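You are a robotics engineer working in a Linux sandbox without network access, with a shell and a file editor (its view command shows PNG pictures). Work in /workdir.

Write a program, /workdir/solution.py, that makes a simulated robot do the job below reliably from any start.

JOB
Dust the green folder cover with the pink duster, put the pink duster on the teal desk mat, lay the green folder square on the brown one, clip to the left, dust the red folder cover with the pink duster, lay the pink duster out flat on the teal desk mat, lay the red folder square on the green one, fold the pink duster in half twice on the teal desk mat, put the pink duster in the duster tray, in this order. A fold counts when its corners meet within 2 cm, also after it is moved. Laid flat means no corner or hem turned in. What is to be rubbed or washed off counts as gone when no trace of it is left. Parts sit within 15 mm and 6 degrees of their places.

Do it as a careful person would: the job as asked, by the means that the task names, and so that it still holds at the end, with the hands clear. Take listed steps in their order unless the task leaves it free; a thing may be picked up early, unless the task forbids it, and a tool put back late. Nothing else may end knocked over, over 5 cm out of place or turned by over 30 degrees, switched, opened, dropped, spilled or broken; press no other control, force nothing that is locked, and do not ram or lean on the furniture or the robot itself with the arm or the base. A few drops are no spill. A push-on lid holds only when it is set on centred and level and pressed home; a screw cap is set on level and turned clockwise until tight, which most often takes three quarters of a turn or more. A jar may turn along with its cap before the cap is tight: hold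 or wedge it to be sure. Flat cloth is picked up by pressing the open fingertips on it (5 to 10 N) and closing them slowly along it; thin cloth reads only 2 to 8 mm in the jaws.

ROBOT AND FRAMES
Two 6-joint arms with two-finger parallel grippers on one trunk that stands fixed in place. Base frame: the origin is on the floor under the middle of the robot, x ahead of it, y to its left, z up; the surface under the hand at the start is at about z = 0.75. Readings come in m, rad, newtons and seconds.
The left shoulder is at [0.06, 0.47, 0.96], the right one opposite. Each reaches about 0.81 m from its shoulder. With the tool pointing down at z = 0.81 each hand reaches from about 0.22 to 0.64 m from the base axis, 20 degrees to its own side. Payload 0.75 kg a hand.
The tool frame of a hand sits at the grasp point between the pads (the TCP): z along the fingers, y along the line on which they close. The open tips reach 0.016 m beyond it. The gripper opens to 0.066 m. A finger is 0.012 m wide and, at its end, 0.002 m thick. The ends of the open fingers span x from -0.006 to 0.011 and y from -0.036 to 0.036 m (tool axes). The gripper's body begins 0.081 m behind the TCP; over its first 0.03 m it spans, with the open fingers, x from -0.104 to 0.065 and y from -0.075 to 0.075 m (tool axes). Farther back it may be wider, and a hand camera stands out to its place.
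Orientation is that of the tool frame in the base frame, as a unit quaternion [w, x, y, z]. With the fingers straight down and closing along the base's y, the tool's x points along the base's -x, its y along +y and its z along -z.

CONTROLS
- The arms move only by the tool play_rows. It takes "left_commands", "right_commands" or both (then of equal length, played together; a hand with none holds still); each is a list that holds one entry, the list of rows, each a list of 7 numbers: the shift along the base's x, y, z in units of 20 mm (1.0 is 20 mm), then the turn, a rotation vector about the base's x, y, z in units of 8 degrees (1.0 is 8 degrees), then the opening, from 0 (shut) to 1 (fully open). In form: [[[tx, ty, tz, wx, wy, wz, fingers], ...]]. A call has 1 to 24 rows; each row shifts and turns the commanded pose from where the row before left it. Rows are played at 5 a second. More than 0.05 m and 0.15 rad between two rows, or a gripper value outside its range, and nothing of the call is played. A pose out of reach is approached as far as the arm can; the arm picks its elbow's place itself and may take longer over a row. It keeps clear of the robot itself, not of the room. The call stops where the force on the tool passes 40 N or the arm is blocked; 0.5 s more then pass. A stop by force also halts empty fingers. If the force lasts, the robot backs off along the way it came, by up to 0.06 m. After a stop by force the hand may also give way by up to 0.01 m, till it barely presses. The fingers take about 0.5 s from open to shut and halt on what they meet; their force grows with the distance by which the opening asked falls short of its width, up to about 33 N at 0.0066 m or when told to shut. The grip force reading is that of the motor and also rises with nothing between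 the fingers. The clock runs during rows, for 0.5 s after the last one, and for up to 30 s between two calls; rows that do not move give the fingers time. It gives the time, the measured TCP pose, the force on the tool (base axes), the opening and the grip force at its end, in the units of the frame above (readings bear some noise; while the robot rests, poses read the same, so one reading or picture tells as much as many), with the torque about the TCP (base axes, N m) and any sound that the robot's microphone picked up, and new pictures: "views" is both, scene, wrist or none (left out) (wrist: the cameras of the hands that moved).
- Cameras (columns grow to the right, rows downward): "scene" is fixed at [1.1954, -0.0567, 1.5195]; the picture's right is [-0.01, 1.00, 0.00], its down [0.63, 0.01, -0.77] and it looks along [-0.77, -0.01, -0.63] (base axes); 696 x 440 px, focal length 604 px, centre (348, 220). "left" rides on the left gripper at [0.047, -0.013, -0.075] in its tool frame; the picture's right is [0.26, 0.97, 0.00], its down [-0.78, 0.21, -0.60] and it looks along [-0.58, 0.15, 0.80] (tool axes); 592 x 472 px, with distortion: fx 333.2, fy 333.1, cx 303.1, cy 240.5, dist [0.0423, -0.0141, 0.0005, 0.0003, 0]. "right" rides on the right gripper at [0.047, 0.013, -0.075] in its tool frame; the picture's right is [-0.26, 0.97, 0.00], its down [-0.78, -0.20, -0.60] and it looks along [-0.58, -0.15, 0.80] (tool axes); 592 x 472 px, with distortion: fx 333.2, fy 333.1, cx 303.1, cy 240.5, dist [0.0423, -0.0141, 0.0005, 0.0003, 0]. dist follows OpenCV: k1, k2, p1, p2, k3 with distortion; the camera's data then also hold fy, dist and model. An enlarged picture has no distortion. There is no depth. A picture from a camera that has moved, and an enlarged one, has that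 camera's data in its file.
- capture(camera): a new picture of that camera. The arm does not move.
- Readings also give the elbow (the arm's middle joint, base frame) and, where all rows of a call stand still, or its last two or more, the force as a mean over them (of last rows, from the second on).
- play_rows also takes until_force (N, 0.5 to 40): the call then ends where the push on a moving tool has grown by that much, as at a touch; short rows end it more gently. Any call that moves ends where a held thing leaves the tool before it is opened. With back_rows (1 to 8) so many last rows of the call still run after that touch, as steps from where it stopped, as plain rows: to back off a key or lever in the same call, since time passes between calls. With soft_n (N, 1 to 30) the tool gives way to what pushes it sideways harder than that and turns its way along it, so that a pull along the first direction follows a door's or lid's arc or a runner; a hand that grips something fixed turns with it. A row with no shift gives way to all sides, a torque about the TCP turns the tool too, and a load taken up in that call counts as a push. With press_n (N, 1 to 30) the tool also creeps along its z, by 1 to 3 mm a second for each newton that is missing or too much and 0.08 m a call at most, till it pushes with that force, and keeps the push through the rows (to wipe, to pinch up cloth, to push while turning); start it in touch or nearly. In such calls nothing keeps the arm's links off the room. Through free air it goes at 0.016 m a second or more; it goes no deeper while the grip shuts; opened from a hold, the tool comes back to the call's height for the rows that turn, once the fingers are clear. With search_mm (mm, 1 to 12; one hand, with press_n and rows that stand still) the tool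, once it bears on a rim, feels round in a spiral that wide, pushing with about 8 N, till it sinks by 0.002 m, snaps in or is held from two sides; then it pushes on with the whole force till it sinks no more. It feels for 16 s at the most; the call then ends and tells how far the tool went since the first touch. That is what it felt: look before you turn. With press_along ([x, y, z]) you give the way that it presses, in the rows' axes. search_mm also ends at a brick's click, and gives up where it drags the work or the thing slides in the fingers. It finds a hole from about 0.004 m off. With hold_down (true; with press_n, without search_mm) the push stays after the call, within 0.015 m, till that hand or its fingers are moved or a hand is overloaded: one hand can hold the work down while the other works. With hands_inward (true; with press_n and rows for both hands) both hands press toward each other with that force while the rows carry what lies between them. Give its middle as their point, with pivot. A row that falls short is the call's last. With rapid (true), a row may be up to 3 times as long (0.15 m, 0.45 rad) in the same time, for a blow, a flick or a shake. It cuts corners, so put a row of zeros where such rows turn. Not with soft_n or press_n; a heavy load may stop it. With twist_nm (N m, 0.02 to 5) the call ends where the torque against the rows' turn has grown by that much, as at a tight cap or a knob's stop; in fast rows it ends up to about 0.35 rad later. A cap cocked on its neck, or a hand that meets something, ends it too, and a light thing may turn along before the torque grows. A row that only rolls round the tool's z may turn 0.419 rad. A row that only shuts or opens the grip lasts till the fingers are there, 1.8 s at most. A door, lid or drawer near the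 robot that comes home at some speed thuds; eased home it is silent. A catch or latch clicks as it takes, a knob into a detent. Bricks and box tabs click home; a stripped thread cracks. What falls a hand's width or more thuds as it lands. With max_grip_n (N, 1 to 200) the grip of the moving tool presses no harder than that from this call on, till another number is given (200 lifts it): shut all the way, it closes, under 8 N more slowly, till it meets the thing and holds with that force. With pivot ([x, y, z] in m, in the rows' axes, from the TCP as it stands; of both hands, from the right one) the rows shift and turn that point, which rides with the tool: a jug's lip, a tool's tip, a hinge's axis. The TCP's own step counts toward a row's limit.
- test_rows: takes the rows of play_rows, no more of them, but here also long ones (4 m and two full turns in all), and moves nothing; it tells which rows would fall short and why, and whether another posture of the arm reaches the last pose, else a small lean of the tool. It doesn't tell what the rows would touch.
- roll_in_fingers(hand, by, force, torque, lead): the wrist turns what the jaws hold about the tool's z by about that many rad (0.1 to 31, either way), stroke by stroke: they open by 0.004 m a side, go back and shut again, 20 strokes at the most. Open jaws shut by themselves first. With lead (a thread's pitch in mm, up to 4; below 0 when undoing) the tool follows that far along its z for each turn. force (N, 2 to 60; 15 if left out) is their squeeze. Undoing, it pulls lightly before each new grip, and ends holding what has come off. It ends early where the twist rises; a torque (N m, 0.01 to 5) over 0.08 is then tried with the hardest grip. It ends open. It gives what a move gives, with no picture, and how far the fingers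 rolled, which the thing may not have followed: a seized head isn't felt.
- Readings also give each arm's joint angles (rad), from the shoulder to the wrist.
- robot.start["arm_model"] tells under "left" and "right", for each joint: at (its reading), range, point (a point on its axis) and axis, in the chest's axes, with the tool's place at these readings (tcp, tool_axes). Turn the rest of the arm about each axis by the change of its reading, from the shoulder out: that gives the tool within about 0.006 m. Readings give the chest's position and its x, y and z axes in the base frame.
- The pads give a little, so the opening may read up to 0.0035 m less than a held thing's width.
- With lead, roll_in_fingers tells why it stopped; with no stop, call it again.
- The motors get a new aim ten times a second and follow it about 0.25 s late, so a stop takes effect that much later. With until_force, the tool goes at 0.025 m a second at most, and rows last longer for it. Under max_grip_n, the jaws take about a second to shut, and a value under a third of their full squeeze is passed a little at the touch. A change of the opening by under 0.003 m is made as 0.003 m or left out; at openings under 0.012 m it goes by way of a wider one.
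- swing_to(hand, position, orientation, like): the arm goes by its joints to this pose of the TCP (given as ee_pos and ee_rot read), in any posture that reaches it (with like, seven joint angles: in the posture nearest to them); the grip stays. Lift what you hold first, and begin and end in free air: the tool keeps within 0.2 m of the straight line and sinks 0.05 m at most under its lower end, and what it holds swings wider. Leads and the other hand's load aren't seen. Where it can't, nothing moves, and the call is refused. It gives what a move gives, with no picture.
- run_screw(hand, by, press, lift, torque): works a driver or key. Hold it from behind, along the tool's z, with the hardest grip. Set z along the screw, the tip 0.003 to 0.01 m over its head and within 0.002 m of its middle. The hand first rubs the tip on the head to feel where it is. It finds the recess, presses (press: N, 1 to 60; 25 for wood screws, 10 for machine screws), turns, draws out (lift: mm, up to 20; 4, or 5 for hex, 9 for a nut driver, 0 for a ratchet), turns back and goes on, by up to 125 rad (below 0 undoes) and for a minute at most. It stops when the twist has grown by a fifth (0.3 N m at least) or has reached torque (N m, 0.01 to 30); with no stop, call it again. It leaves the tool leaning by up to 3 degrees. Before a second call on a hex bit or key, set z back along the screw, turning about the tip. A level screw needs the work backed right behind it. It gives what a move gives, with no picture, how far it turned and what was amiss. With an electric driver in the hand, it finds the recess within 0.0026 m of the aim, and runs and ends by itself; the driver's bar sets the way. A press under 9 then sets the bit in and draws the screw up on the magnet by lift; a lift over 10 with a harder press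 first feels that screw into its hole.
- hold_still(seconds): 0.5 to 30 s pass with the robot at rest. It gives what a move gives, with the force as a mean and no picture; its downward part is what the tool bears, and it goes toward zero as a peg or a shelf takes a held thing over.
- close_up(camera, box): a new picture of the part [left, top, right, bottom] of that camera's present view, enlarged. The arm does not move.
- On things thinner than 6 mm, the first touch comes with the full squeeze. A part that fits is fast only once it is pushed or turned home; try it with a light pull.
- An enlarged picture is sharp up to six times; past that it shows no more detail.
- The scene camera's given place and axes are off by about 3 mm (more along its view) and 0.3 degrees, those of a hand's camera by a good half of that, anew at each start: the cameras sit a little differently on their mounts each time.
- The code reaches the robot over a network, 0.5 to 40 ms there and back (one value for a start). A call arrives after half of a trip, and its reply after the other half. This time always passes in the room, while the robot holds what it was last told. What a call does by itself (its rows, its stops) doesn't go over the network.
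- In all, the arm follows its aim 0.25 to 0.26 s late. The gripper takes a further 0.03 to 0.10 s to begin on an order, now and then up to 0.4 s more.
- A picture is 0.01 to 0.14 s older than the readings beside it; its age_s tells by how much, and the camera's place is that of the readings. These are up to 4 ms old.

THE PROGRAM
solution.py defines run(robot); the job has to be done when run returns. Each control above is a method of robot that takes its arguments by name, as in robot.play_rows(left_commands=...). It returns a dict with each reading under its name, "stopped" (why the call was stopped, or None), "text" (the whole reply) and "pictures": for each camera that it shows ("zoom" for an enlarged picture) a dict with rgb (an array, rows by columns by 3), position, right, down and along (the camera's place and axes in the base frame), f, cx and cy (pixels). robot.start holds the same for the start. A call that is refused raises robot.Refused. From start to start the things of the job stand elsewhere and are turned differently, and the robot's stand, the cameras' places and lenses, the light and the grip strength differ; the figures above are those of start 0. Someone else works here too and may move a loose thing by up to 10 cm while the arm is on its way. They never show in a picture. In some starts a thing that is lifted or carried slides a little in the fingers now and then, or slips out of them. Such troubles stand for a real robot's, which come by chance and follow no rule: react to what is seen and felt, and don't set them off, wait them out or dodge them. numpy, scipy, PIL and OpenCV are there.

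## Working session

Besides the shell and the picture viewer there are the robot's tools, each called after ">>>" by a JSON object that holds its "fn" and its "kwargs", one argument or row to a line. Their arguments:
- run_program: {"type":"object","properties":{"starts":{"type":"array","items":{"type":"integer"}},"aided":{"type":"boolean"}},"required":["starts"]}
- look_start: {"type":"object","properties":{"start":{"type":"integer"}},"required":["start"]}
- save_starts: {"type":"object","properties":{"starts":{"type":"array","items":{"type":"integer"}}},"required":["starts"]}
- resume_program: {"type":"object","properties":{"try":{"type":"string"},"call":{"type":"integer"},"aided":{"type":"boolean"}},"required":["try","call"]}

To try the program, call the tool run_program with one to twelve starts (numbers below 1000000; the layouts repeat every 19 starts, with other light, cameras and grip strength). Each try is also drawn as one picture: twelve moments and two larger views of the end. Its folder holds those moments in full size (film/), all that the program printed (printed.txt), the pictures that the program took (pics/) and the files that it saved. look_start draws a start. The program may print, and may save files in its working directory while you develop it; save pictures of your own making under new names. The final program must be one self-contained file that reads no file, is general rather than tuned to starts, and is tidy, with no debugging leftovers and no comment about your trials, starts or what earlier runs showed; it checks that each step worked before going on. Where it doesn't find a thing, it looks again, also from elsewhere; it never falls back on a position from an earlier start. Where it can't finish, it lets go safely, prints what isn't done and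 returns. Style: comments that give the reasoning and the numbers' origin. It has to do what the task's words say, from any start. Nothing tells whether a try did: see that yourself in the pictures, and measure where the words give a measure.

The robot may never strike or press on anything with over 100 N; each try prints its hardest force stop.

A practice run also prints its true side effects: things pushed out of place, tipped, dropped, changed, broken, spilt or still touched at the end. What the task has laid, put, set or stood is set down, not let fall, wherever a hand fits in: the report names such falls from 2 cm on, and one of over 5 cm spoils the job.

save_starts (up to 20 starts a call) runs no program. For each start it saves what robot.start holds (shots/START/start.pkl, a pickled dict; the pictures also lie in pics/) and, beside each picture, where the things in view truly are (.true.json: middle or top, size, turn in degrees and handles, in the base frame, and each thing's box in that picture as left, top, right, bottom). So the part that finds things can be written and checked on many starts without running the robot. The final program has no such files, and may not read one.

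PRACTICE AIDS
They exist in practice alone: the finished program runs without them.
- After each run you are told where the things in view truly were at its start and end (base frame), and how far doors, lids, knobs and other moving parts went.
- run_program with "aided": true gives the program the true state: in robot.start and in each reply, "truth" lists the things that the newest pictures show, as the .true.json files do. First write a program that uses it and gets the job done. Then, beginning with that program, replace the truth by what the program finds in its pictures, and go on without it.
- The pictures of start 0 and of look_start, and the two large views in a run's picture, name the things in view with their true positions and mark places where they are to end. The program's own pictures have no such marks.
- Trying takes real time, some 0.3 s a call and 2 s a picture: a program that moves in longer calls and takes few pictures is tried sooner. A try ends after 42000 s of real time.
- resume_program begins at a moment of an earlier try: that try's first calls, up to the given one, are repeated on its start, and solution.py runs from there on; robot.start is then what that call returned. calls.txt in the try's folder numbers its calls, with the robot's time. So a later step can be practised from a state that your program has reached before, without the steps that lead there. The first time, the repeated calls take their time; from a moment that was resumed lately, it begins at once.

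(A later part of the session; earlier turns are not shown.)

```bash
cd /workdir && sed -n 400,740p dev/m_job.py
```

```text
        """The left hand goes through these places. The right one keeps its corner, so that the duster can be
        spread again, and trails behind it, leaning away, with the hem as slack as its reach allows."""
        paths = [hand.path() for hand in self.hands]
        for tip in tips:
            home = at_height(SHOULDER[RIGHT] - tip, 0)
            trailing = tip + np.clip(np.linalg.norm(home) - 0.785, 0.212, 0.245) * unit(home) + 0.07 * Z
            trailing[0] = max(trailing[0], 0.24)
            in_step((paths[0], tip, pointing(-90)), (paths[1], trailing, pointing(90, 35, 60)), step=step)
        play(*paths)

    def rub(self, cover, strokes, force, has_moved):
        """Carry out the strokes while the cover stays put; returns those that remain.
        The arm gives 1 mm for each newton, and its true height is some millimetres off, differently from
        place to place. So the push that is read after each stroke corrects the heights around its end.
        The joints' friction holds the hand up while it goes down or outward, and down while it comes back;
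        it reads as 3, 1.5 and -4 N."""
        self.rub_along([cover.at(-0.10, 0.03, 0.26), cover.at(-0.10, 0.03, 0.20), cover.at(0, 0.03, 0.06), cover.at(0.03, 0.03, 0.025)], 0.04)
        if has_moved():
            return strokes
        here, corrections = vec(0.05, 0.03), []
        self.rub_along([cover.at(*here, -0.002)], 0.012)
        touch = np.clip(0.0009 * (self.left.force[2] - 3 - force), -0.006, 0.012)

        def height(spot):
            return touch + np.clip(sum(change * np.exp(-((spot - at)**2).sum() / 0.2**2) for at, change in corrections), -0.009, 0.006)

        for index, stroke in enumerate(strokes):
            for _ in range(3):
                tips = []
                for there in np.array(stroke):
                    way = cover.at(*there) - cover.at(*here)
                    outward = level(cover.at(*here) - SHOULDER[LEFT]) @ way / (np.linalg.norm(way) + 1e-9)
                    tips += [cover.at(*spot, height(spot) - 0.002 * outward) for spot in (here, there)]
                    here = there
                self.rub_along(tips)
                push = self.left.force[2] + 1.25 - 2.75 * outward
                note("# push", index, round(push, 1), round(height(here) * 1000, 1)) #D
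                corrections.append((here, np.clip(0.0005 * (push - force), -0.003, 0.003)))
                if push > 1.5:
                    break
            if has_moved():
                return strokes[index:]
        return []

    def wipe(self, colour, cover, strokes, force):
        """Carry out the strokes, wherever the cover is moved to meanwhile; returns where it then lies."""
        watchful = True
        for _ in range(5):
            strokes = self.rub(cover, strokes, force, lambda: watchful and self.desk.has_moved(colour, cover))
            self.hold_aside()
            was, cover = cover, self.desk.find(colour, cover.middle[2], cover)
            log("wiped", at=cover) #D
            if not strokes:
                return cover
            # A false alarm comes of the arms hiding the cover from the camera, and would come again.
            watchful = np.linalg.norm(cover.middle - was.middle) > 0.005
        raise Failed(f"the {colour} folder does not stay put")

    def dust(self, colour, height):
        """Wipe all of the cover twice with 5 N, a third of what would drag the folder along. A patch is clean
        when it has lost its dust and another wipe takes nothing more off; the others are scrubbed, harder."""
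        cover = self.desk.find(colour, height)
        if not self.left.holding:
            self.take_near_corners()
        self.hold_aside()
        cover = self.desk.find(colour, height, cover)
        dusty = self.dusty.setdefault(colour, self.desk.greyness(colour, cover))
        cover = self.wipe(colour, cover, self.whole_cover(), 5)
        grey, strokes = self.desk.greyness(colour, cover), self.whole_cover()
        for again in range(5):
            cover = self.wipe(colour, cover, strokes, 5 + 0.7 * again)
            before, grey = grey, self.desk.greyness(colour, cover)
            note_dust(dusty, before, grey) #D
            # Under a glint the dust hardly shows; two scrubs that change nothing settle that.
            left_over = (before - grey > 0.015) | (dusty - grey < 0.05) & (again < 2)
            if not left_over.any():
                break
            strokes = [self.scrub(spot) for spot in PATCHES[left_over]]
        if np.mean(dusty - grey < 0.05) > 0.25:
            raise Failed(f"dust is left on the {colour} cover")

    # -- folding

    def first_fold(self, stack):
        """Hang the duster from its near hem, lay its free half down going outward, and come back over it.
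        Returns the near corners of the strip."""
        self.take_near_corners()
        # The right hand takes the strip's left end next. The farther left the mat lies, the more that end
        # is shifted and turned toward it, as long as the right hand keeps 3 cm clear of the stack of folders.
        mat, length = self.desk.mat, DUSTER_LENGTH - BITE
        far = ramp(mat.middle[1], -0.19, -0.11)
        left = max(np.clip(-0.16 - mat.middle[1], -0.03, 0.03) - 0.012 * far, min(stack.middle[1] + 0.298 - mat.middle[1], 0.03))
        hem = Pose(*mat.at(-0.118 + 0.022 * far, left), mat.yaw + np.radians(18) * far)
        ends = self.hem_ends(hem)

        def go(way, step=0.025, **options):
            travel(ends, [hem.ahead * out + Z * up for out, up in way], step, **options)

        travel([(hand, hand.aim, hand.aim_rot) for hand in self.hands], [0.10 * Z], 0.035)
        go([(0.02, length + 0.07), (-0.04, length + 0.06)], 0.035)
        go([(-0.04, length + 0.025), (0, length), (0.54 * length, 0.72 * length), (0.78 * length, 0.44 * length), (0.82 * length, 0.32 * length)])
        go([(0.55 * length, 0.4 * length), (BITE + 0.04, 0.075), (BITE + 0.008, 0.045)], views="wrist")
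        guesses = [hem.at(-0.023, side * DUSTER_WIDTH / 2, CLOTH_TOP - MAT_TOP) for side in (1, -1)]
        corners = self.corners_from_hands(guesses, 0.035)
        note_corners("bottom", corners, (3, 2)) #D
        for k, (hand, side) in enumerate(zip(self.hands, (1, -1))):
            if corners[k] is None and corners[1 - k] is not None:
                # A hand that leans for reach may have its corner out of view, but sees the hem farther in.
                view, corner = hand.view(), corners[1 - k] + side * DUSTER_WIDTH * hem.left
                offset, clarity = find_hem(view, likeness(view, "pale"), corner - side * 0.05 * hem.left, -hem.ahead, 0.025, 0.006)
                corners[k] = corner - hem.ahead * offset * (clarity > 0.35)
                note_corners("derived", corners, (3, 2), False) #D
        if any(corner is None for corner in corners) or abs(np.linalg.norm(corners[0] - corners[1]) - DUSTER_WIDTH) > 0.02:
            raise Failed("the duster's lower half does not lie flat")
        # Let go, the hem that is turned up in the jaws falls outward, to 10 mm less than the bite's depth.
        across = level(corners[0] - corners[1])
        middle = (corners[0] + corners[1]) / 2 + np.cross(across, Z) * (BITE - 0.010) - across * TOP_SHIFT
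        goals = [(hand, at_height(middle + side * across * SPAN / 2, MAT_TOP + 0.013), rot) for (hand, _, rot), side in zip(ends, (1, -1))]
        steer(*[(hand, tip + 0.012 * Z, rot) for hand, tip, rot in goals])
        steer(*goals, step=0.008)
        log("placed", [Goal(*g[:2]) for g in goals]) #D
        let_go(self.hands, -hem.ahead, BITE + 0.009)
        log("fold1", wrist=self.hands) #D
        park(*self.hands)
        return corners

    def second_fold(self, corners):
        """Take the strip's left end, both layers, and lay it on the right end; corners are those of the lower layer.
        Returns the place of the four corners and the direction from them to the new fold."""
        hand, across = self.right, level(corners[0] - corners[1])
        ahead = np.cross(across, Z)
        # The scene camera sees the right end some millimetres off, but tells well how far it moves from here on.
        before = self.desk.strip_corner(corners[1] - across * TOP_SHIFT / 2, -ahead, -across)
        note_corners("strip", [before, before], (1, 2)) #D
        if before is None:
            raise Failed("the folded duster is not where it was laid")
        # With this depth and lean, the outer fingertip is 10 mm below the inner one and gets under both layers.
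        depth, lean, end = 0.036, 16, corners[0] + ahead * MIDWAY
        bite = Bite(hand, end, -across, azimuth(ahead), depth, 0.006, lean)
        # The strip is dragged left, which straightens it and brings the fold within easy reach of the left hand.
        drag = max(min(-0.175, self.desk.mat.middle[1] + 0.022) - corners[1][1], 0.03)
        # The hand swings over with the cloth, until it leans 22 degrees the other way.
        halfway, rot = (turn(ahead, np.radians(lean + beyond)) @ bite.rot for beyond in (10, 22))
        # The hand's readings are off by up to 6 degrees more or less in the two postures. With cloth in the jaws
        # its camera sees too little, so it takes its bearings for laying down beforehand.
        over = at_height(corners[1] + across * (drag + 0.027), 0.895)
        play(hand.path().to(over + 0.08 * across + 0.05 * Z, halfway, JAW).to(over, rot, step=0.025), views="wrist")
        self.calibrate(hand, True)
        log("rehearse", wrist=[hand]) #D
        laying = hand.bearings
        hover([bite], 0.04 * X)
        self.calibrate(hand, True)
        view = hand.view()
        offset, clarity = find_hem(view, likeness(view, "pale"), end, across, 0.020, 0.006)
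        note("# hem", round(offset * 1000, 1), round(clarity, 2)) #D
        log("look2", wrist=[hand]) #D
        bite = Bite(hand, end + across * offset * (clarity > 0.35), -across, azimuth(ahead), depth, 0.006, lean)
        pinch([bite], 7, 1.8)
        # Two layers read 3.8 to 6.5 mm in the jaws, the top one alone 3.4 mm at most, and a doubled edge 9 mm.
        if not 0.0035 < hand.width < 0.0075:
            put_back([bite])
            raise Failed("the folded duster's end did not come up whole")
        hand.holding = True
        play(hand.path().to(bite.tip + across * (drag - 0.043) + 0.13 * Z, halfway, step=0.025))
        hand.go_by(laying)
        moved = across * (drag - 0.006)
        after = self.desk.strip_corner(before + moved, -ahead, -across)
        if after is not None:
            # Dragged lengthwise the strip keeps near its line; an edge far off that is the hand's, in front of it.
            off = at_height(after - before - moved, 0)
            moved = moved + off - ahead * (off @ ahead) * (abs(off @ ahead) > 0.018)
        corner = at_height(corners[1] + moved, MAT_TOP + 0.012)
        note_corners("dragged", [corner, corners[1] + across * drag], (2, 2)) #D
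        # Let go, the hems fall outward, to 10 mm less than the depth that the bite has truly had.
        off = bite.landed - bite.tip
        to_tip = ahead * (MIDWAY + off @ ahead + 0.002) + across * (depth - off @ across - 0.010) + 0.012 * Z
        return self.lay_over(corner, across, to_tip, rot), across

    def lay_over(self, corner, across, to_tip, rot):
        """Lay the end in the right hand on the strip's other end, with the fingertips that far from its near corner.
        Returns where that corner was seen to be."""
        hand, ahead = self.right, np.cross(across, Z)
        # From a little nearer to the robot, the hand's camera sees the corner beside the cloth that hangs from it.
        back, upright = ahead * min(0.02 + 0.06 * rot[:, 2] @ ahead, 0.035), across * 0.11 + 0.11 * Z
        travel([(hand, corner + to_tip, rot)], [upright, across * 0.02 + 0.07 * Z - back], views="wrist")
        view = hand.view()
        image = likeness(view, "pale")
        for outward, inset, reach in ((-across, ahead * 0.035, 0.034), (-ahead, across * 0.014, 0.025), (-across, ahead * 0.025, 0.010)):
            offset, clarity = find_hem(view, image, corner + inset, outward, reach, 0.011)
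            corner = corner + outward * offset * (clarity > 0.6)
            note("# hem2", round(offset * 1000, 1), round(clarity, 2)) #D
        log("over2", wrist=[hand]) #D
        note_corners("target", [corner, corner], (2, 1), False) #D
        # That look has skewed the fold, which would later pull the top askew; so the fold is rolled anew.
        end = corner + to_tip
        travel([(hand, end, rot)], [upright, across * 0.04 + 0.075 * Z, across * 0.022 + 0.036 * Z])
        steer((hand, end + 0.012 * Z, rot))
        steer((hand, end, rot), step=0.008)
        log("placed", [Goal(hand, end)]) #D
        let_go([hand], -across + 0.4 * Z, 0.048)
        return corner

    def top_corner(self, corner, across):
        """The outermost corner of the packet's upper two layers. They end in a white stripe, and the lower two in a pink one."""
        hand, ahead = self.right, np.cross(across, Z)
        for back in (0.02, 0.05):
            play(hand.path().to(at_height(corner - back * ahead + 0.02 * across, 0.85 + back), pointing(azimuth(ahead)), JAW), views="wrist")
            self.calibrate(hand, True)
            view = hand.view()
            pale = likeness(view, "pale")
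            # A hem that hangs over is tinged by the layers under it, but then it is also the packet's outline.
            for image in (pale - likeness(view, "pink"), pale):
                seen = find_corner(view, image, at_height(corner, MAT_TOP + 0.018), -ahead, -across, 0.0)
                if seen is not None:
                    inspect(self, hand, corner, across, seen) #D
                    return seen
        raise Failed("the duster's corners do not meet")

    def nudge(self, corner, across, shift):
        """Draw the packet's top along by that much, with both open fingertips resting on it."""
        hand, ahead = self.right, np.cross(across, Z)
        rot = pointing(azimuth(ahead) + 90)
        start = at_height(corner + ahead * 0.07 + across * 0.035 - shift / 2, MAT_TOP + 0.024)
        play(hand.path().to(start + 0.05 * Z, rot, JAW, step=0.035))
        steer((hand, start + 0.012 * Z, rot))
        steer((hand, start - 0.010 * Z, rot), step=0.008)
        end = hand.tip + shift
        for _ in range(2):
            steer((hand, at_height(end, hand.tip[2]), rot), step=0.004)
        log("nudging", [Goal(hand, end)]) #D
        # Rising, the hand lags toward the robot and would take the top along.
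        play(hand.path().by(0.04 * Z + 0.008 * ahead, step=0.01).by(0.05 * Z))

    def even_up(self, corner, across):
        """Check that the corners meet, and draw the top over if they do not. As that is less exact than
        laying it, and the check is good to 4 mm, a packet that may be within the 20 mm is left alone."""
        ahead = np.cross(across, Z)
        for attempt in range(3):
            off = at_height(self.top_corner(corner, across) - corner + 0.0015 * ahead, 0)
            # Lying true, the corners span 3 by 8 mm, as the inner layers stand out.
            gap = np.hypot(abs(off @ ahead) + 0.003, abs(off @ across) + 0.008)
            note("# gap seen", round(gap * 1000)) #D
            if gap < (0.022, 0.022, 0.028)[attempt]:
                return
            if attempt < 2:
                self.nudge(corner, across, -off)
        raise Failed("the duster's corners do not meet")

    def fold_twice(self, stack):
        if not self.lies_flat():
            self.lay_flat()
        self.packet = self.second_fold(self.first_fold(stack))
        self.even_up(*self.packet)
        park(self.right)
        log("fold2") #D

    # -- putting it away

    def bite_at_fold(self, fold, across):
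        """The left hand's bite on the packet's fold, and its lean. Where it has to reach far, it leans along the
        packet rather than forward, which over the tray would straighten its wrist so that it cannot be steered."""
        ahead = np.cross(across, Z)
        for lean in range(16, 27, 2):
            bite = Bite(self.left, fold, -across, azimuth(ahead), 0.042, 0.008, lean)
            if bite.rot[:, 2] @ ahead < 0.2:
                break
        return bite, lean

    def take_packet(self):
        """Take the packet by its fold; returns the bite and its lean."""
        corner, across = self.packet
        hand, ahead = self.left, np.cross(across, Z)
        fold = at_height(corner + ahead * MIDWAY + across * DUSTER_WIDTH / 2, MAT_TOP + 0.014)
        for _ in range(4):
            bite, _ = self.bite_at_fold(fold, across)
            # A hand that leans forward for reach keeps the fold in view by staying back as much.
            hover([bite], ahead * (0.015 + 0.10 * bite.rot[:, 2] @ ahead))
            self.calibrate(hand, True)
            view = hand.view()
            offset, clarity = find_hem(view, likeness(view, "pale"), fold, across, 0.03, 0.0)
            note("# spine", round(offset * 1000), round(clarity, 2)) #D
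            log("spine", wrist=[hand]) #D
            if clarity < 0.35:
                raise Failed("the folded duster is not where it was laid")
            fold = fold + offset * across
            bite, lean = self.bite_at_fold(fold, across)
            pinch([bite], 6, 1.4)
            # All four layers read 8.5 mm or more.
            if hand.width > 0.006:
                hand.holding = True
                return bite, lean
            put_back([bite])
        raise Failed("the folded duster could not be picked up")

    def is_in(self, tray, views):
        """Whether the tray's middle shows the duster, of which two thirds are pink, in any of the views."""
        middle = Plan(tray.moved(0, 0, z=-0.009), -0.07, 0.07, -0.05, 0.05, 0.004).points
        pink = [np.nan_to_num(view.sample(likeness(view, "pink"), middle)).mean() for view in views]
        note("# pink", np.round(pink, 2)) #D
        return max(pink) > 0.15

    def into_tray(self, near):
        """Draw the packet over the tray's wall. It stays nearly flat all the way; hung up, its layers would fan out."""
        hand, (_, across) = self.left, self.packet
        tray = self.desk.find("pale", TRAY_TOP, near)
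        if self.reached_tray and self.is_in(tray, [self.desk.look_at(tray)]):
            return
        bite, lean = self.take_packet()
        tray = self.desk.follow("pale", tray)
        # The packet goes as straight as the tray's length allows, with its fold 45 mm above the wall.
        station = np.clip(tray.local(bite.tip)[0], -0.04, 0.04)
        rot = turn(Z, tray.yaw - np.radians(azimuth(across) - 90)) @ bite.rot
        path = hand.path().to(at_height(hand.tip + 0.02 * across, TRAY_TOP + 0.055), step=0.02)
        play(path.to(tray.at(station, -0.12, 0.045), rot, step=0.025))
        log("wall", at=tray, cloth=True) #D
        # Drawn along the tray's floor with the hand low and leaning by 32 degrees, the layers pull straight again.
        rot = turn(tray.ahead, np.radians(lean - 32)) @ rot
        play(hand.path().to(tray.at(station, -0.05, 0.035), step=0.015).to(tray.at(station, -0.008, 0.010), rot, step=0.012))
        log("in1", at=tray, cloth=True) #D
        for left in (0.010, 0.046):
            steer((hand, tray.at(station, left, -0.008), rot), step=0.010)
        self.reached_tray = True
        log("in", at=tray, cloth=True) #D
        let_go([hand], tray.left + 0.6 * Z, 0.030)
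        log("let", at=tray, cloth=True, wrist=[hand]) #D
        from_above = hand.view()
        park(hand)
        log("end", at=tray, cloth=True) #D
        if not self.is_in(tray, [from_above, self.desk.look_at(tray)]):
            raise Failed("the duster is not in the tray")


# ----------------------------------------------------------------------------- the folders

SLOPE, CARRY_SLOPE, SKEW = np.radians(35), np.radians(20), np.radians(8)
FOLDER_BITE = 0.045     # a folder's weight prises a weak grip open unless it is some 35 mm deep in the jaws
OVERHANG = 0.062        # a folder is set down this far to the right, which leaves the lower finger 2 cm of room


def tab_grip(folder, share, station=-0.015):
    """Tip, orientation and snug opening of the right hand on a folder's tab. At share 0 the folder lies flat
```

```bash
cd /workdir && sed -n 740,1079p dev/m_job.py
```

```text
    """Tip, orientation and snug opening of the right hand on a folder's tab. At share 0 the folder lies flat
    and the hand slopes, so that its body clears the desk. Toward share 1 the folder is raised about its
    spine and the hand flattens until the jaws lie along it. The hand is skewed a little for reach."""
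    raised, slope = share * CARRY_SLOPE, SLOPE + share * (CARRY_SLOPE - SLOPE)
    spine = folder.at(station, FOLDER_SIZE[1] / 2, -FOLDER_THICKNESS)
    edge = spine + turn(folder.ahead, -raised) @ (Z * FOLDER_THICKNESS / 2 - folder.left * (FOLDER_SIZE[1] + TAB))
    wedge, sloped = FOLDER_BITE * np.tan(slope - raised), turn(folder.ahead, -slope)
    tip = edge + sloped @ (FOLDER_BITE * (folder.left + np.tan(SKEW) * folder.ahead) + Z * wedge / 2)
    return tip, sloped @ folder.axes @ turn(Z, -SKEW) @ pointing(0, 90, 90), FOLDER_THICKNESS + wedge


def upper_side(rot):
    """The direction from the lower finger to the upper one."""
    return rot[:, 1] * np.sign(rot[2, 1])


def to_right(folder, distance):
    return Pose(*folder.at(0, -distance), folder.yaw)


def push(hand, point, direction, distance, rot, opening, covered=0.0):
    """Push a folder by that point of its top edge with the fingertips. They first feel how high its top is,
    or that of what covers it, so that they keep to the upper half of its edge and off what lies beneath."""
    top = point + direction * 0.07 + covered * Z
    # With its wrist within 0.2 m of its shoulder the hand would meet its own arm, so there it leans away.
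    outward = at_height(point - direction * 0.030 - SHOULDER[hand.side], 0)
    rot = turn(np.cross(Z, unit(outward)), max(0.2 - np.linalg.norm(outward), 0) / (HAND + TIP)) @ rot
    play(hand.path().to(top + 0.11 * Z, rot, opening).to(top + 0.035 * Z, rot, step=0.025))
    steer((hand, top + 0.016 * Z, rot))
    steer((hand, top + 0.006 * Z, rot), step=0.008)
    feel_down(hand, 0.004, 3, 8)
    point = point + Z * (np.clip(hand.tip[2] - top[2], -0.007, 0.007) - 0.006)
    start = point - direction * 0.030
    play(hand.path().to(top + 0.04 * Z, step=0.025).to(at_height(start, top[2] + 0.034), step=0.025))
    steer((hand, start + 0.014 * Z, rot))
    steer((hand, start + 0.003 * Z + 0.008 * direction, rot), step=0.008)
    # The finger's side is 7 mm from its middle.
    steer((hand, point - direction * 0.011, rot), step=0.010)
    if distance > 0.012:
        # Most of the way in one go: creeping along, a folder catches on the hinge seam of the one beneath.
        steer((hand, point + direction * (distance - 0.011), rot), step=0.025)
    steer((hand, point + direction * (distance - 0.007), rot), step=0.010)
    play(hand.path().by(-direction * 0.03 + 0.01 * Z, step=0.015).by(0.11 * Z))


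class Folders:
    """Takes the folders off the tray and lays them on the stack."""

    def __init__(self, desk):
        self.desk, self.left, self.right = desk, desk.left, desk.right
        self.stack_top = self.beneath = self.tray = self.taken_from = None
        self.sloping = None                         # the right hand's bearings at a folder's tab
        self.slid = {"green": 0.0, "red": 0.0}      # how far each has been pushed out over what it lies on
        self.tray_drawn = self.dropped = False
        self.missed = {"green": 0, "red": 0}        # how often the jaws have not got it whole

    def push_spine(self, colour, folder, distance, hold_tray):
        """Push the folder to the right; returns where it then lies. The tray is light and goes along with
        the red folder, which lies right on it, unless the right hand's lower fingertip stands against its wall."""
        _, rot, _ = tab_grip(folder, 0)
        pusher = pointing(np.degrees(folder.yaw) - 90)
        paths = [self.left.path().to(folder.at(-0.05, 0.15, 0.20), pusher, JAW)]
        wall = folder.at(-0.04, self.slid[colour] - FOLDER_SIZE[1] / 2 - TAB, -FOLDER_THICKNESS - 0.025)
        block = wall - 0.005 * folder.left + upper_side(rot) * JAW / 2
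        if hold_tray:
            self.right.go_by(self.sloping or self.right.upright)
            away = (0.05 + self.slid[colour]) * folder.left
            paths.append(self.right.path().to(block - away - 0.04 * folder.left + 0.10 * Z, rot, JAW).to(block - away + 0.015 * Z, rot, step=0.025))
        play(*paths)
        if self.desk.has_moved(colour, folder):
            raise Failed(f"the {colour} folder was moved")
        if hold_tray:
            steer((self.right, block - 0.025 * folder.left + 0.003 * Z, rot))
            steer((self.right, block, rot), step=0.008)
        # A push slanted toward the robot, through the folder's middle, keeps it from drifting out of reach.
        spine = folder.at(0.014, FOLDER_SIZE[1] / 2)
        push(self.left, spine, level(folder.middle - spine), distance, pusher, JAW)
        log("slid", at=folder) #D
        if hold_tray:
            play(self.right.path().by(-0.08 * folder.left + 0.008 * Z, step=0.015))
        park(self.left, self.right)
        return self.desk.find(colour, folder.middle[2], to_right(folder, distance))

    def slide_out(self, colour, folder):
        """Slide the folder until a finger fits under its tab and the right hand reaches there; returns where it
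        then lies. At first the green one overhangs the red one by 28 mm, and the red one lies flush with the tray."""
        goal = min((0.046 if colour == "red" else 0.032) + 0.006 * self.missed[colour], 0.058)
        for farther in np.arange(0, 0.055, 0.002):
            if self.right.reaches(*tab_grip(to_right(folder, goal - self.slid[colour] + farther), 0)[:2]):
                break
        if colour == "green":
            # Its middle stays 3 cm inside the red one, so that it cannot tip.
            goal = min(goal + farther, 0.068)
        elif farther > 0.007 and not self.tray_drawn:
            # Pushed out farther, the red one would ride up the finger at the tray; so the tray first goes along.
            folder, self.tray_drawn = self.push_spine(colour, folder, farther, False), True
        short = 0.0
        for _ in range(3):
            distance = goal - self.slid[colour]
            if distance < 0.007:
                break
            was, folder = folder, self.push_spine(colour, folder, distance + short, colour == "red")
            gained = np.clip(-was.local(folder.middle)[1], 0, distance + 0.03)
            self.slid[colour] += gained
            short = np.clip(short + distance - gained, 0, 0.010)
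        return folder

    def take_bearings(self, colour, folder, doubt, reach):
        """Correct the right hand's readings by where its camera sees the folder.
        Sloping, the hand is up to 3 cm from where it would be by its upright bearings."""
        hand = self.right
        rotation, shift, support = fit_camera_to_folder(hand.view(), colour, folder, hand.tcp, doubt, reach)
        note("# bearings", support, mm(shift), np.degrees(Rotation.from_matrix(rotation).as_rotvec()).round(1)) #D
        keep("V1" if reach > 40 else "V2", hand.view(), dict(folder=folder.__dict__, colour=colour)) #D
        if support >= 80:
            hand.correct(rotation, shift)
            self.sloping = hand.bearings

    def pick(self, colour, folder):
        """Take the folder by its tab, deeper after each miss, and lift it."""
        hand, aim = self.right, to_right(folder, -0.003 * self.missed[colour])
        tip, rot, snug = tab_grip(aim, 0)
        back = -rot[:, 2]
        hand.go_by(self.sloping or hand.upright)
        play(hand.path().to(tip + 0.11 * back + 0.07 * Z, rot, snug + 0.015), views="wrist")
        if self.desk.has_moved(colour, folder):
            raise Failed(f"the {colour} folder was moved")
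        self.take_bearings(colour, folder, (0.012, 0.06), 70)
        play(hand.path().to(tip + 0.11 * back, rot, step=0.025), views="wrist")
        self.take_bearings(colour, folder, (0.004, 0.015), 16)
        steer((hand, tip + 0.065 * back, rot), step=0.015)
        steer((hand, tip + 0.02 * back, rot), step=0.012)
        steer((hand, tip, rot), step=0.010)
        log("tab", at=folder) #D
        path, lag = hand.path().to(grip=snug, rows=2), np.clip(hand.aim - hand.tip, -0.012, 0.012)
        for share in np.linspace(0, 1, 8)[1:]:
            tip, rot, snug = tab_grip(aim, share)
            path.to(tip + lag + 0.010 * Z, rot, snug - 0.004, step=0.015)
        self.taken_from = folder
        play(path.to(grip=0).to(rows=3), max_grip_n=200)
        log("raised", at=folder) #D
        if not 0.009 < hand.width < 0.020:
            self.missed[colour] += 1
            raise Failed(f"the {colour} folder is not in the jaws")
        hand.holding = True
        play(hand.path().by(0.055 * Z - 0.015 * folder.left, step=0.02))

    def carry_over(self, place):
        tip, rot, _ = tab_grip(place, 1)
        play(self.right.path().to(at_height(tip, max(self.right.aim[2], tip[2] + 0.08)), rot, step=0.03))
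        log("carried", at=place) #D

    def put(self, place):
        """Set the spine down first, then lower the tab, which ends overhanging, with the lower finger free.
        In this posture the hand may truly be 25 mm lower than it reads. So the jaws open wide enough for
        the lower finger to meet the desk before the upper one levers the folder up, and go down in steps."""
        hand = self.right
        tip, rot, _ = tab_grip(place, 1)
        steer((hand, tip + 0.04 * Z, rot), step=0.015)
        lag = np.clip(hand.aim - hand.tip, -0.012, 0.012)
        play(hand.path().to(tip + lag + 0.004 * Z, rot, step=0.008))
        hand.holding, self.taken_from = False, None
        path = hand.path()
        for share in np.linspace(1, 0, 8)[1:]:
            tip, rot, snug = tab_grip(place, share)
            more = 0.014 * (1 - share)
            path.to(tip + lag + upper_side(rot) * more / 2 + 0.010 * Z, rot, snug + 0.006 + more, step=0.012)
        play(path)
        feel_down(hand, 0.006, 6, 6.5)
        log("lowered", at=place) #D
        path = hand.path().to(at_height(hand.aim, hand.tip[2] + 0.007), rows=2)
        play(path.by(-0.07 * place.left, step=0.012).by(0.10 * Z - 0.015 * place.left))
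        park(hand)

    def put_back(self):
        """Lay the folder in the jaws down where it was taken from."""
        place = self.taken_from
        self.carry_over(place)
        self.put(place)

    def square(self, colour, onto, near):
        """Push the folder by its edges until it lies square on the one beneath; returns its pose."""
        under = self.beneath
        place = under.moved(0, 0, z=FOLDER_THICKNESS)
        folder = self.desk.find(colour, place.middle[2], near)
        extra = {}      # for each way of pushing, by how much it has fallen short
        for attempt in range(14):
            log("square", at=place) #D
            ahead, left, _ = folder.local(place.middle)
            point, outward, dragged = self.desk.protrusion(onto, under)
            note("# protrudes", round(dragged * 1000), outward.round()) #D
            if dragged > 0.010 and attempt < 9:
                # It has taken the lower one along, which is pushed back.
                rot = pointing(np.degrees(under.yaw) + 90 * (abs(outward @ under.left) > 0.5))
                push(self.right, point, -outward, dragged, rot, 0.03, FOLDER_THICKNESS)
                folder = folder.moved(*(-outward * dragged)[:2])
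                if outward @ under.left > 0.5 and left + dragged > 0.012:
                    # It has caught on the lower one's hinge seam, and needs a run-up to get over that.
                    push(self.right, folder.at(0, FOLDER_SIZE[1] / 2), -folder.left, 0.025, rot, JAW)
                    folder = to_right(folder, 0.025)
                park(self.right)
                folder = self.desk.find(colour, place.middle[2], folder)
                continue
            twist = place.yaw - folder.yaw
            if np.hypot(ahead, left) > 0.13:
                raise Failed(f"the {colour} folder is not on the stack")
            # Well inside the 15 mm and 6 degrees allowed, which leaves room for the camera's error.
            slack = 1.0 if attempt < 4 else 1.6
            if np.hypot(ahead, left) < 0.006 * slack and abs(twist) < np.radians(2.4) * slack:
                return folder
            if abs(ahead) > abs(left) + 0.12 * abs(twist):
                way, direction = ("ahead", np.sign(ahead)), np.sign(ahead) * folder.ahead
                point, distance = folder.middle - direction * FOLDER_SIZE[0] / 2, abs(ahead)
                rot, opening = pointing(np.degrees(folder.yaw)), JAW
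            else:
                # A push off the middle turns the folder; 0.027 m2 is its gyration about the pushed edge.
                # The step at the tab's end is avoided.
                station = np.clip(0.027 * twist / (left or 1e-6), -0.14, 0.14)
                station = max(station, 0.016) if station > -0.004 else min(station, -0.024)
                distance = left + station * twist
                way, direction = ("left", np.sign(distance)), np.sign(distance) * folder.left
                tab = TAB if station < 0 < distance else 0.0
                point, distance = folder.at(station, 0) - direction * (FOLDER_SIZE[1] / 2 + tab), abs(distance)
                rot, opening = pointing(np.degrees(folder.yaw) + 90), 0.0
            push(self.right, point, direction, max(distance + extra.get(way, 0), 0.001), rot, opening)
            park(self.right)
            pushed, folder = folder.local(point), self.desk.find(colour, place.middle[2], folder.moved(*(direction * distance)[:2]))
            extra[way] = extra.get(way, 0) + np.clip(distance - (folder.at(*pushed) - point) @ direction, -0.005, 0.005)
        raise Failed(f"the {colour} folder does not lie square")

    def stack(self, colour, height, onto, onto_height):
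        """Lay the folder on the top of the stack. Called again, it goes on from where the folder then is."""
        if self.stack_top is None:
            self.stack_top = self.desk.find(onto, onto_height, self.desk.mat.moved(0, -0.335))
        folder = self.desk.find(colour, height)
        if np.linalg.norm((folder.middle - self.stack_top.middle)[:2]) > 0.15:
            if self.tray is None:
                self.tray = to_right(folder, -0.012)
            # Only on the tray is there room for a finger beneath it.
            if self.dropped and folder.middle[1] < self.tray.middle[1] - 0.15:
                raise Failed(f"the {colour} folder has fallen where it cannot be picked up")
            folder = self.slide_out(colour, folder)
            self.stack_top = self.desk.find(onto, onto_height, self.stack_top)
            self.pick(colour, folder)
            self.carry_over(self.beside_stack())
            # The carried folder hides and shades much of the stack, so only a large move is believed.
            self.stack_top = self.desk.follow(onto, self.stack_top, 0.025)
            self.put(self.beside_stack())
        # The bottom of the stack may stay where it is now; a folder that has shifted on it is pushed back.
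        self.beneath = self.desk.follow(onto, self.stack_top, 0.008 if onto == "brown" else 0.030)
        self.stack_top = self.square(colour, onto, to_right(self.beneath, OVERHANG))

    def keep_square(self):
        """Square the stack again if its top has been knocked askew since it was laid."""
        was = self.stack_top
        now = self.desk.find("red", was.middle[2], was)
        if np.linalg.norm(now.middle - was.middle) < 0.008 and abs(now.yaw - was.yaw) < np.radians(3):
            return
        # If the stack has moved as a whole, nothing shows under its top, and it is left alone.
        for depth, colour in enumerate(("green", "brown"), 1):
            if self.desk.protrusion(colour, now.moved(0, 0, z=-depth * FOLDER_THICKNESS))[2] > 0.010:
                self.stack_top = self.square("red", "green", now)
                return

    def replace_tray(self):
        """If the tray has gone along with the red folder, draw it back by its left wall."""
        for _ in range(3):
            tray = self.desk.find("pale", TRAY_TOP, self.tray)
            off = tray.local(self.tray.middle)[1]
            log("tray", at=tray) #D
            if off < 0.025:
                return
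            push(self.left, tray.at(0, TRAY_SIZE[1] / 2 - 0.004), tray.left, min(off - 0.010, 0.06), pointing(np.degrees(tray.yaw) - 90), JAW)
            park(self.left)

    def beside_stack(self):
        return to_right(self.stack_top.moved(0, 0, z=FOLDER_THICKNESS), OVERHANG)


# ----------------------------------------------------------------------------- the job

# The tops of the folders: brown on another one, red on the tray, and green on red.
BROWN_TOP, RED_TOP, GREEN_TOP = TABLE_TOP + 2 * FOLDER_THICKNESS, TRAY_TOP + FOLDER_THICKNESS, TRAY_TOP + 2 * FOLDER_THICKNESS


def let_go_safely(duster, folders):
    """After a step has gone wrong: set down what is held and take the hands clear."""
    if folders.taken_from is not None and duster.right.holding:
        if duster.right.width > 0.009:
            folders.put_back()
        else:
            folders.dropped = True
    folders.taken_from = None
    duster.set_down()
    for hand in duster.hands:
        # A sloping hand may have a finger under a folder, so it draws back before it rises.
        sloping = hand.rot[2, 2] > -0.65
        path = hand.path().to(hand.tip + 0.006 * Z, grip=max(hand.grip, 0.05 if sloping else 0.03), rows=3)
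        play(path.by(-0.07 * level(hand.rot[:, 2]) if sloping else 0.05 * Z, step=0.015))
    park(*duster.hands)


def run(robot):
    desk = Desk(robot, Hand(robot, LEFT), Hand(robot, RIGHT))
    duster, folders = Duster(desk), Folders(desk)
    G["job"] = duster #D
    steps = {
        "clear the view": lambda: park(*duster.hands),
        "find the desk mat": desk.find_mat,
        "dust the green cover": lambda: duster.dust("green", GREEN_TOP),
        "put the duster on the mat": duster.lay_flat,
        "lay the green folder on the brown one": lambda: folders.stack("green", GREEN_TOP, "brown", BROWN_TOP),
        "dust the red cover": lambda: duster.dust("red", RED_TOP),
        "lay the duster out flat": duster.lay_flat,
        "lay the red folder on the green one": lambda: folders.stack("red", RED_TOP, "green", BROWN_TOP + FOLDER_THICKNESS),
        "put the tray back in its place": folders.replace_tray,
        "fold the duster twice": lambda: duster.fold_twice(folders.stack_top),
        "put the duster in the tray": lambda: duster.into_tray(folders.tray),
        "leave the stack square": folders.keep_square,
    }
    steps = choose(steps, duster, folders) #D
    for index, (name, step) in enumerate(steps.items()):
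        for _ in range(3):
            note("###", name) #D
            try:
                step()
                break
            except (Failed, robot.Refused) as trouble:
                note(traceback.format_exc()) #D
                print(f"Could not {name}: {trouble}")
            for _ in range(3):
                try:
                    let_go_safely(duster, folders)
                    break
                except (Failed, robot.Refused) as trouble:
                    print(f"While taking the hands clear: {trouble}")
        else:
            print("Not done: " + "; ".join(list(steps)[index:]) + ".")
            return
    print("Done.")
```

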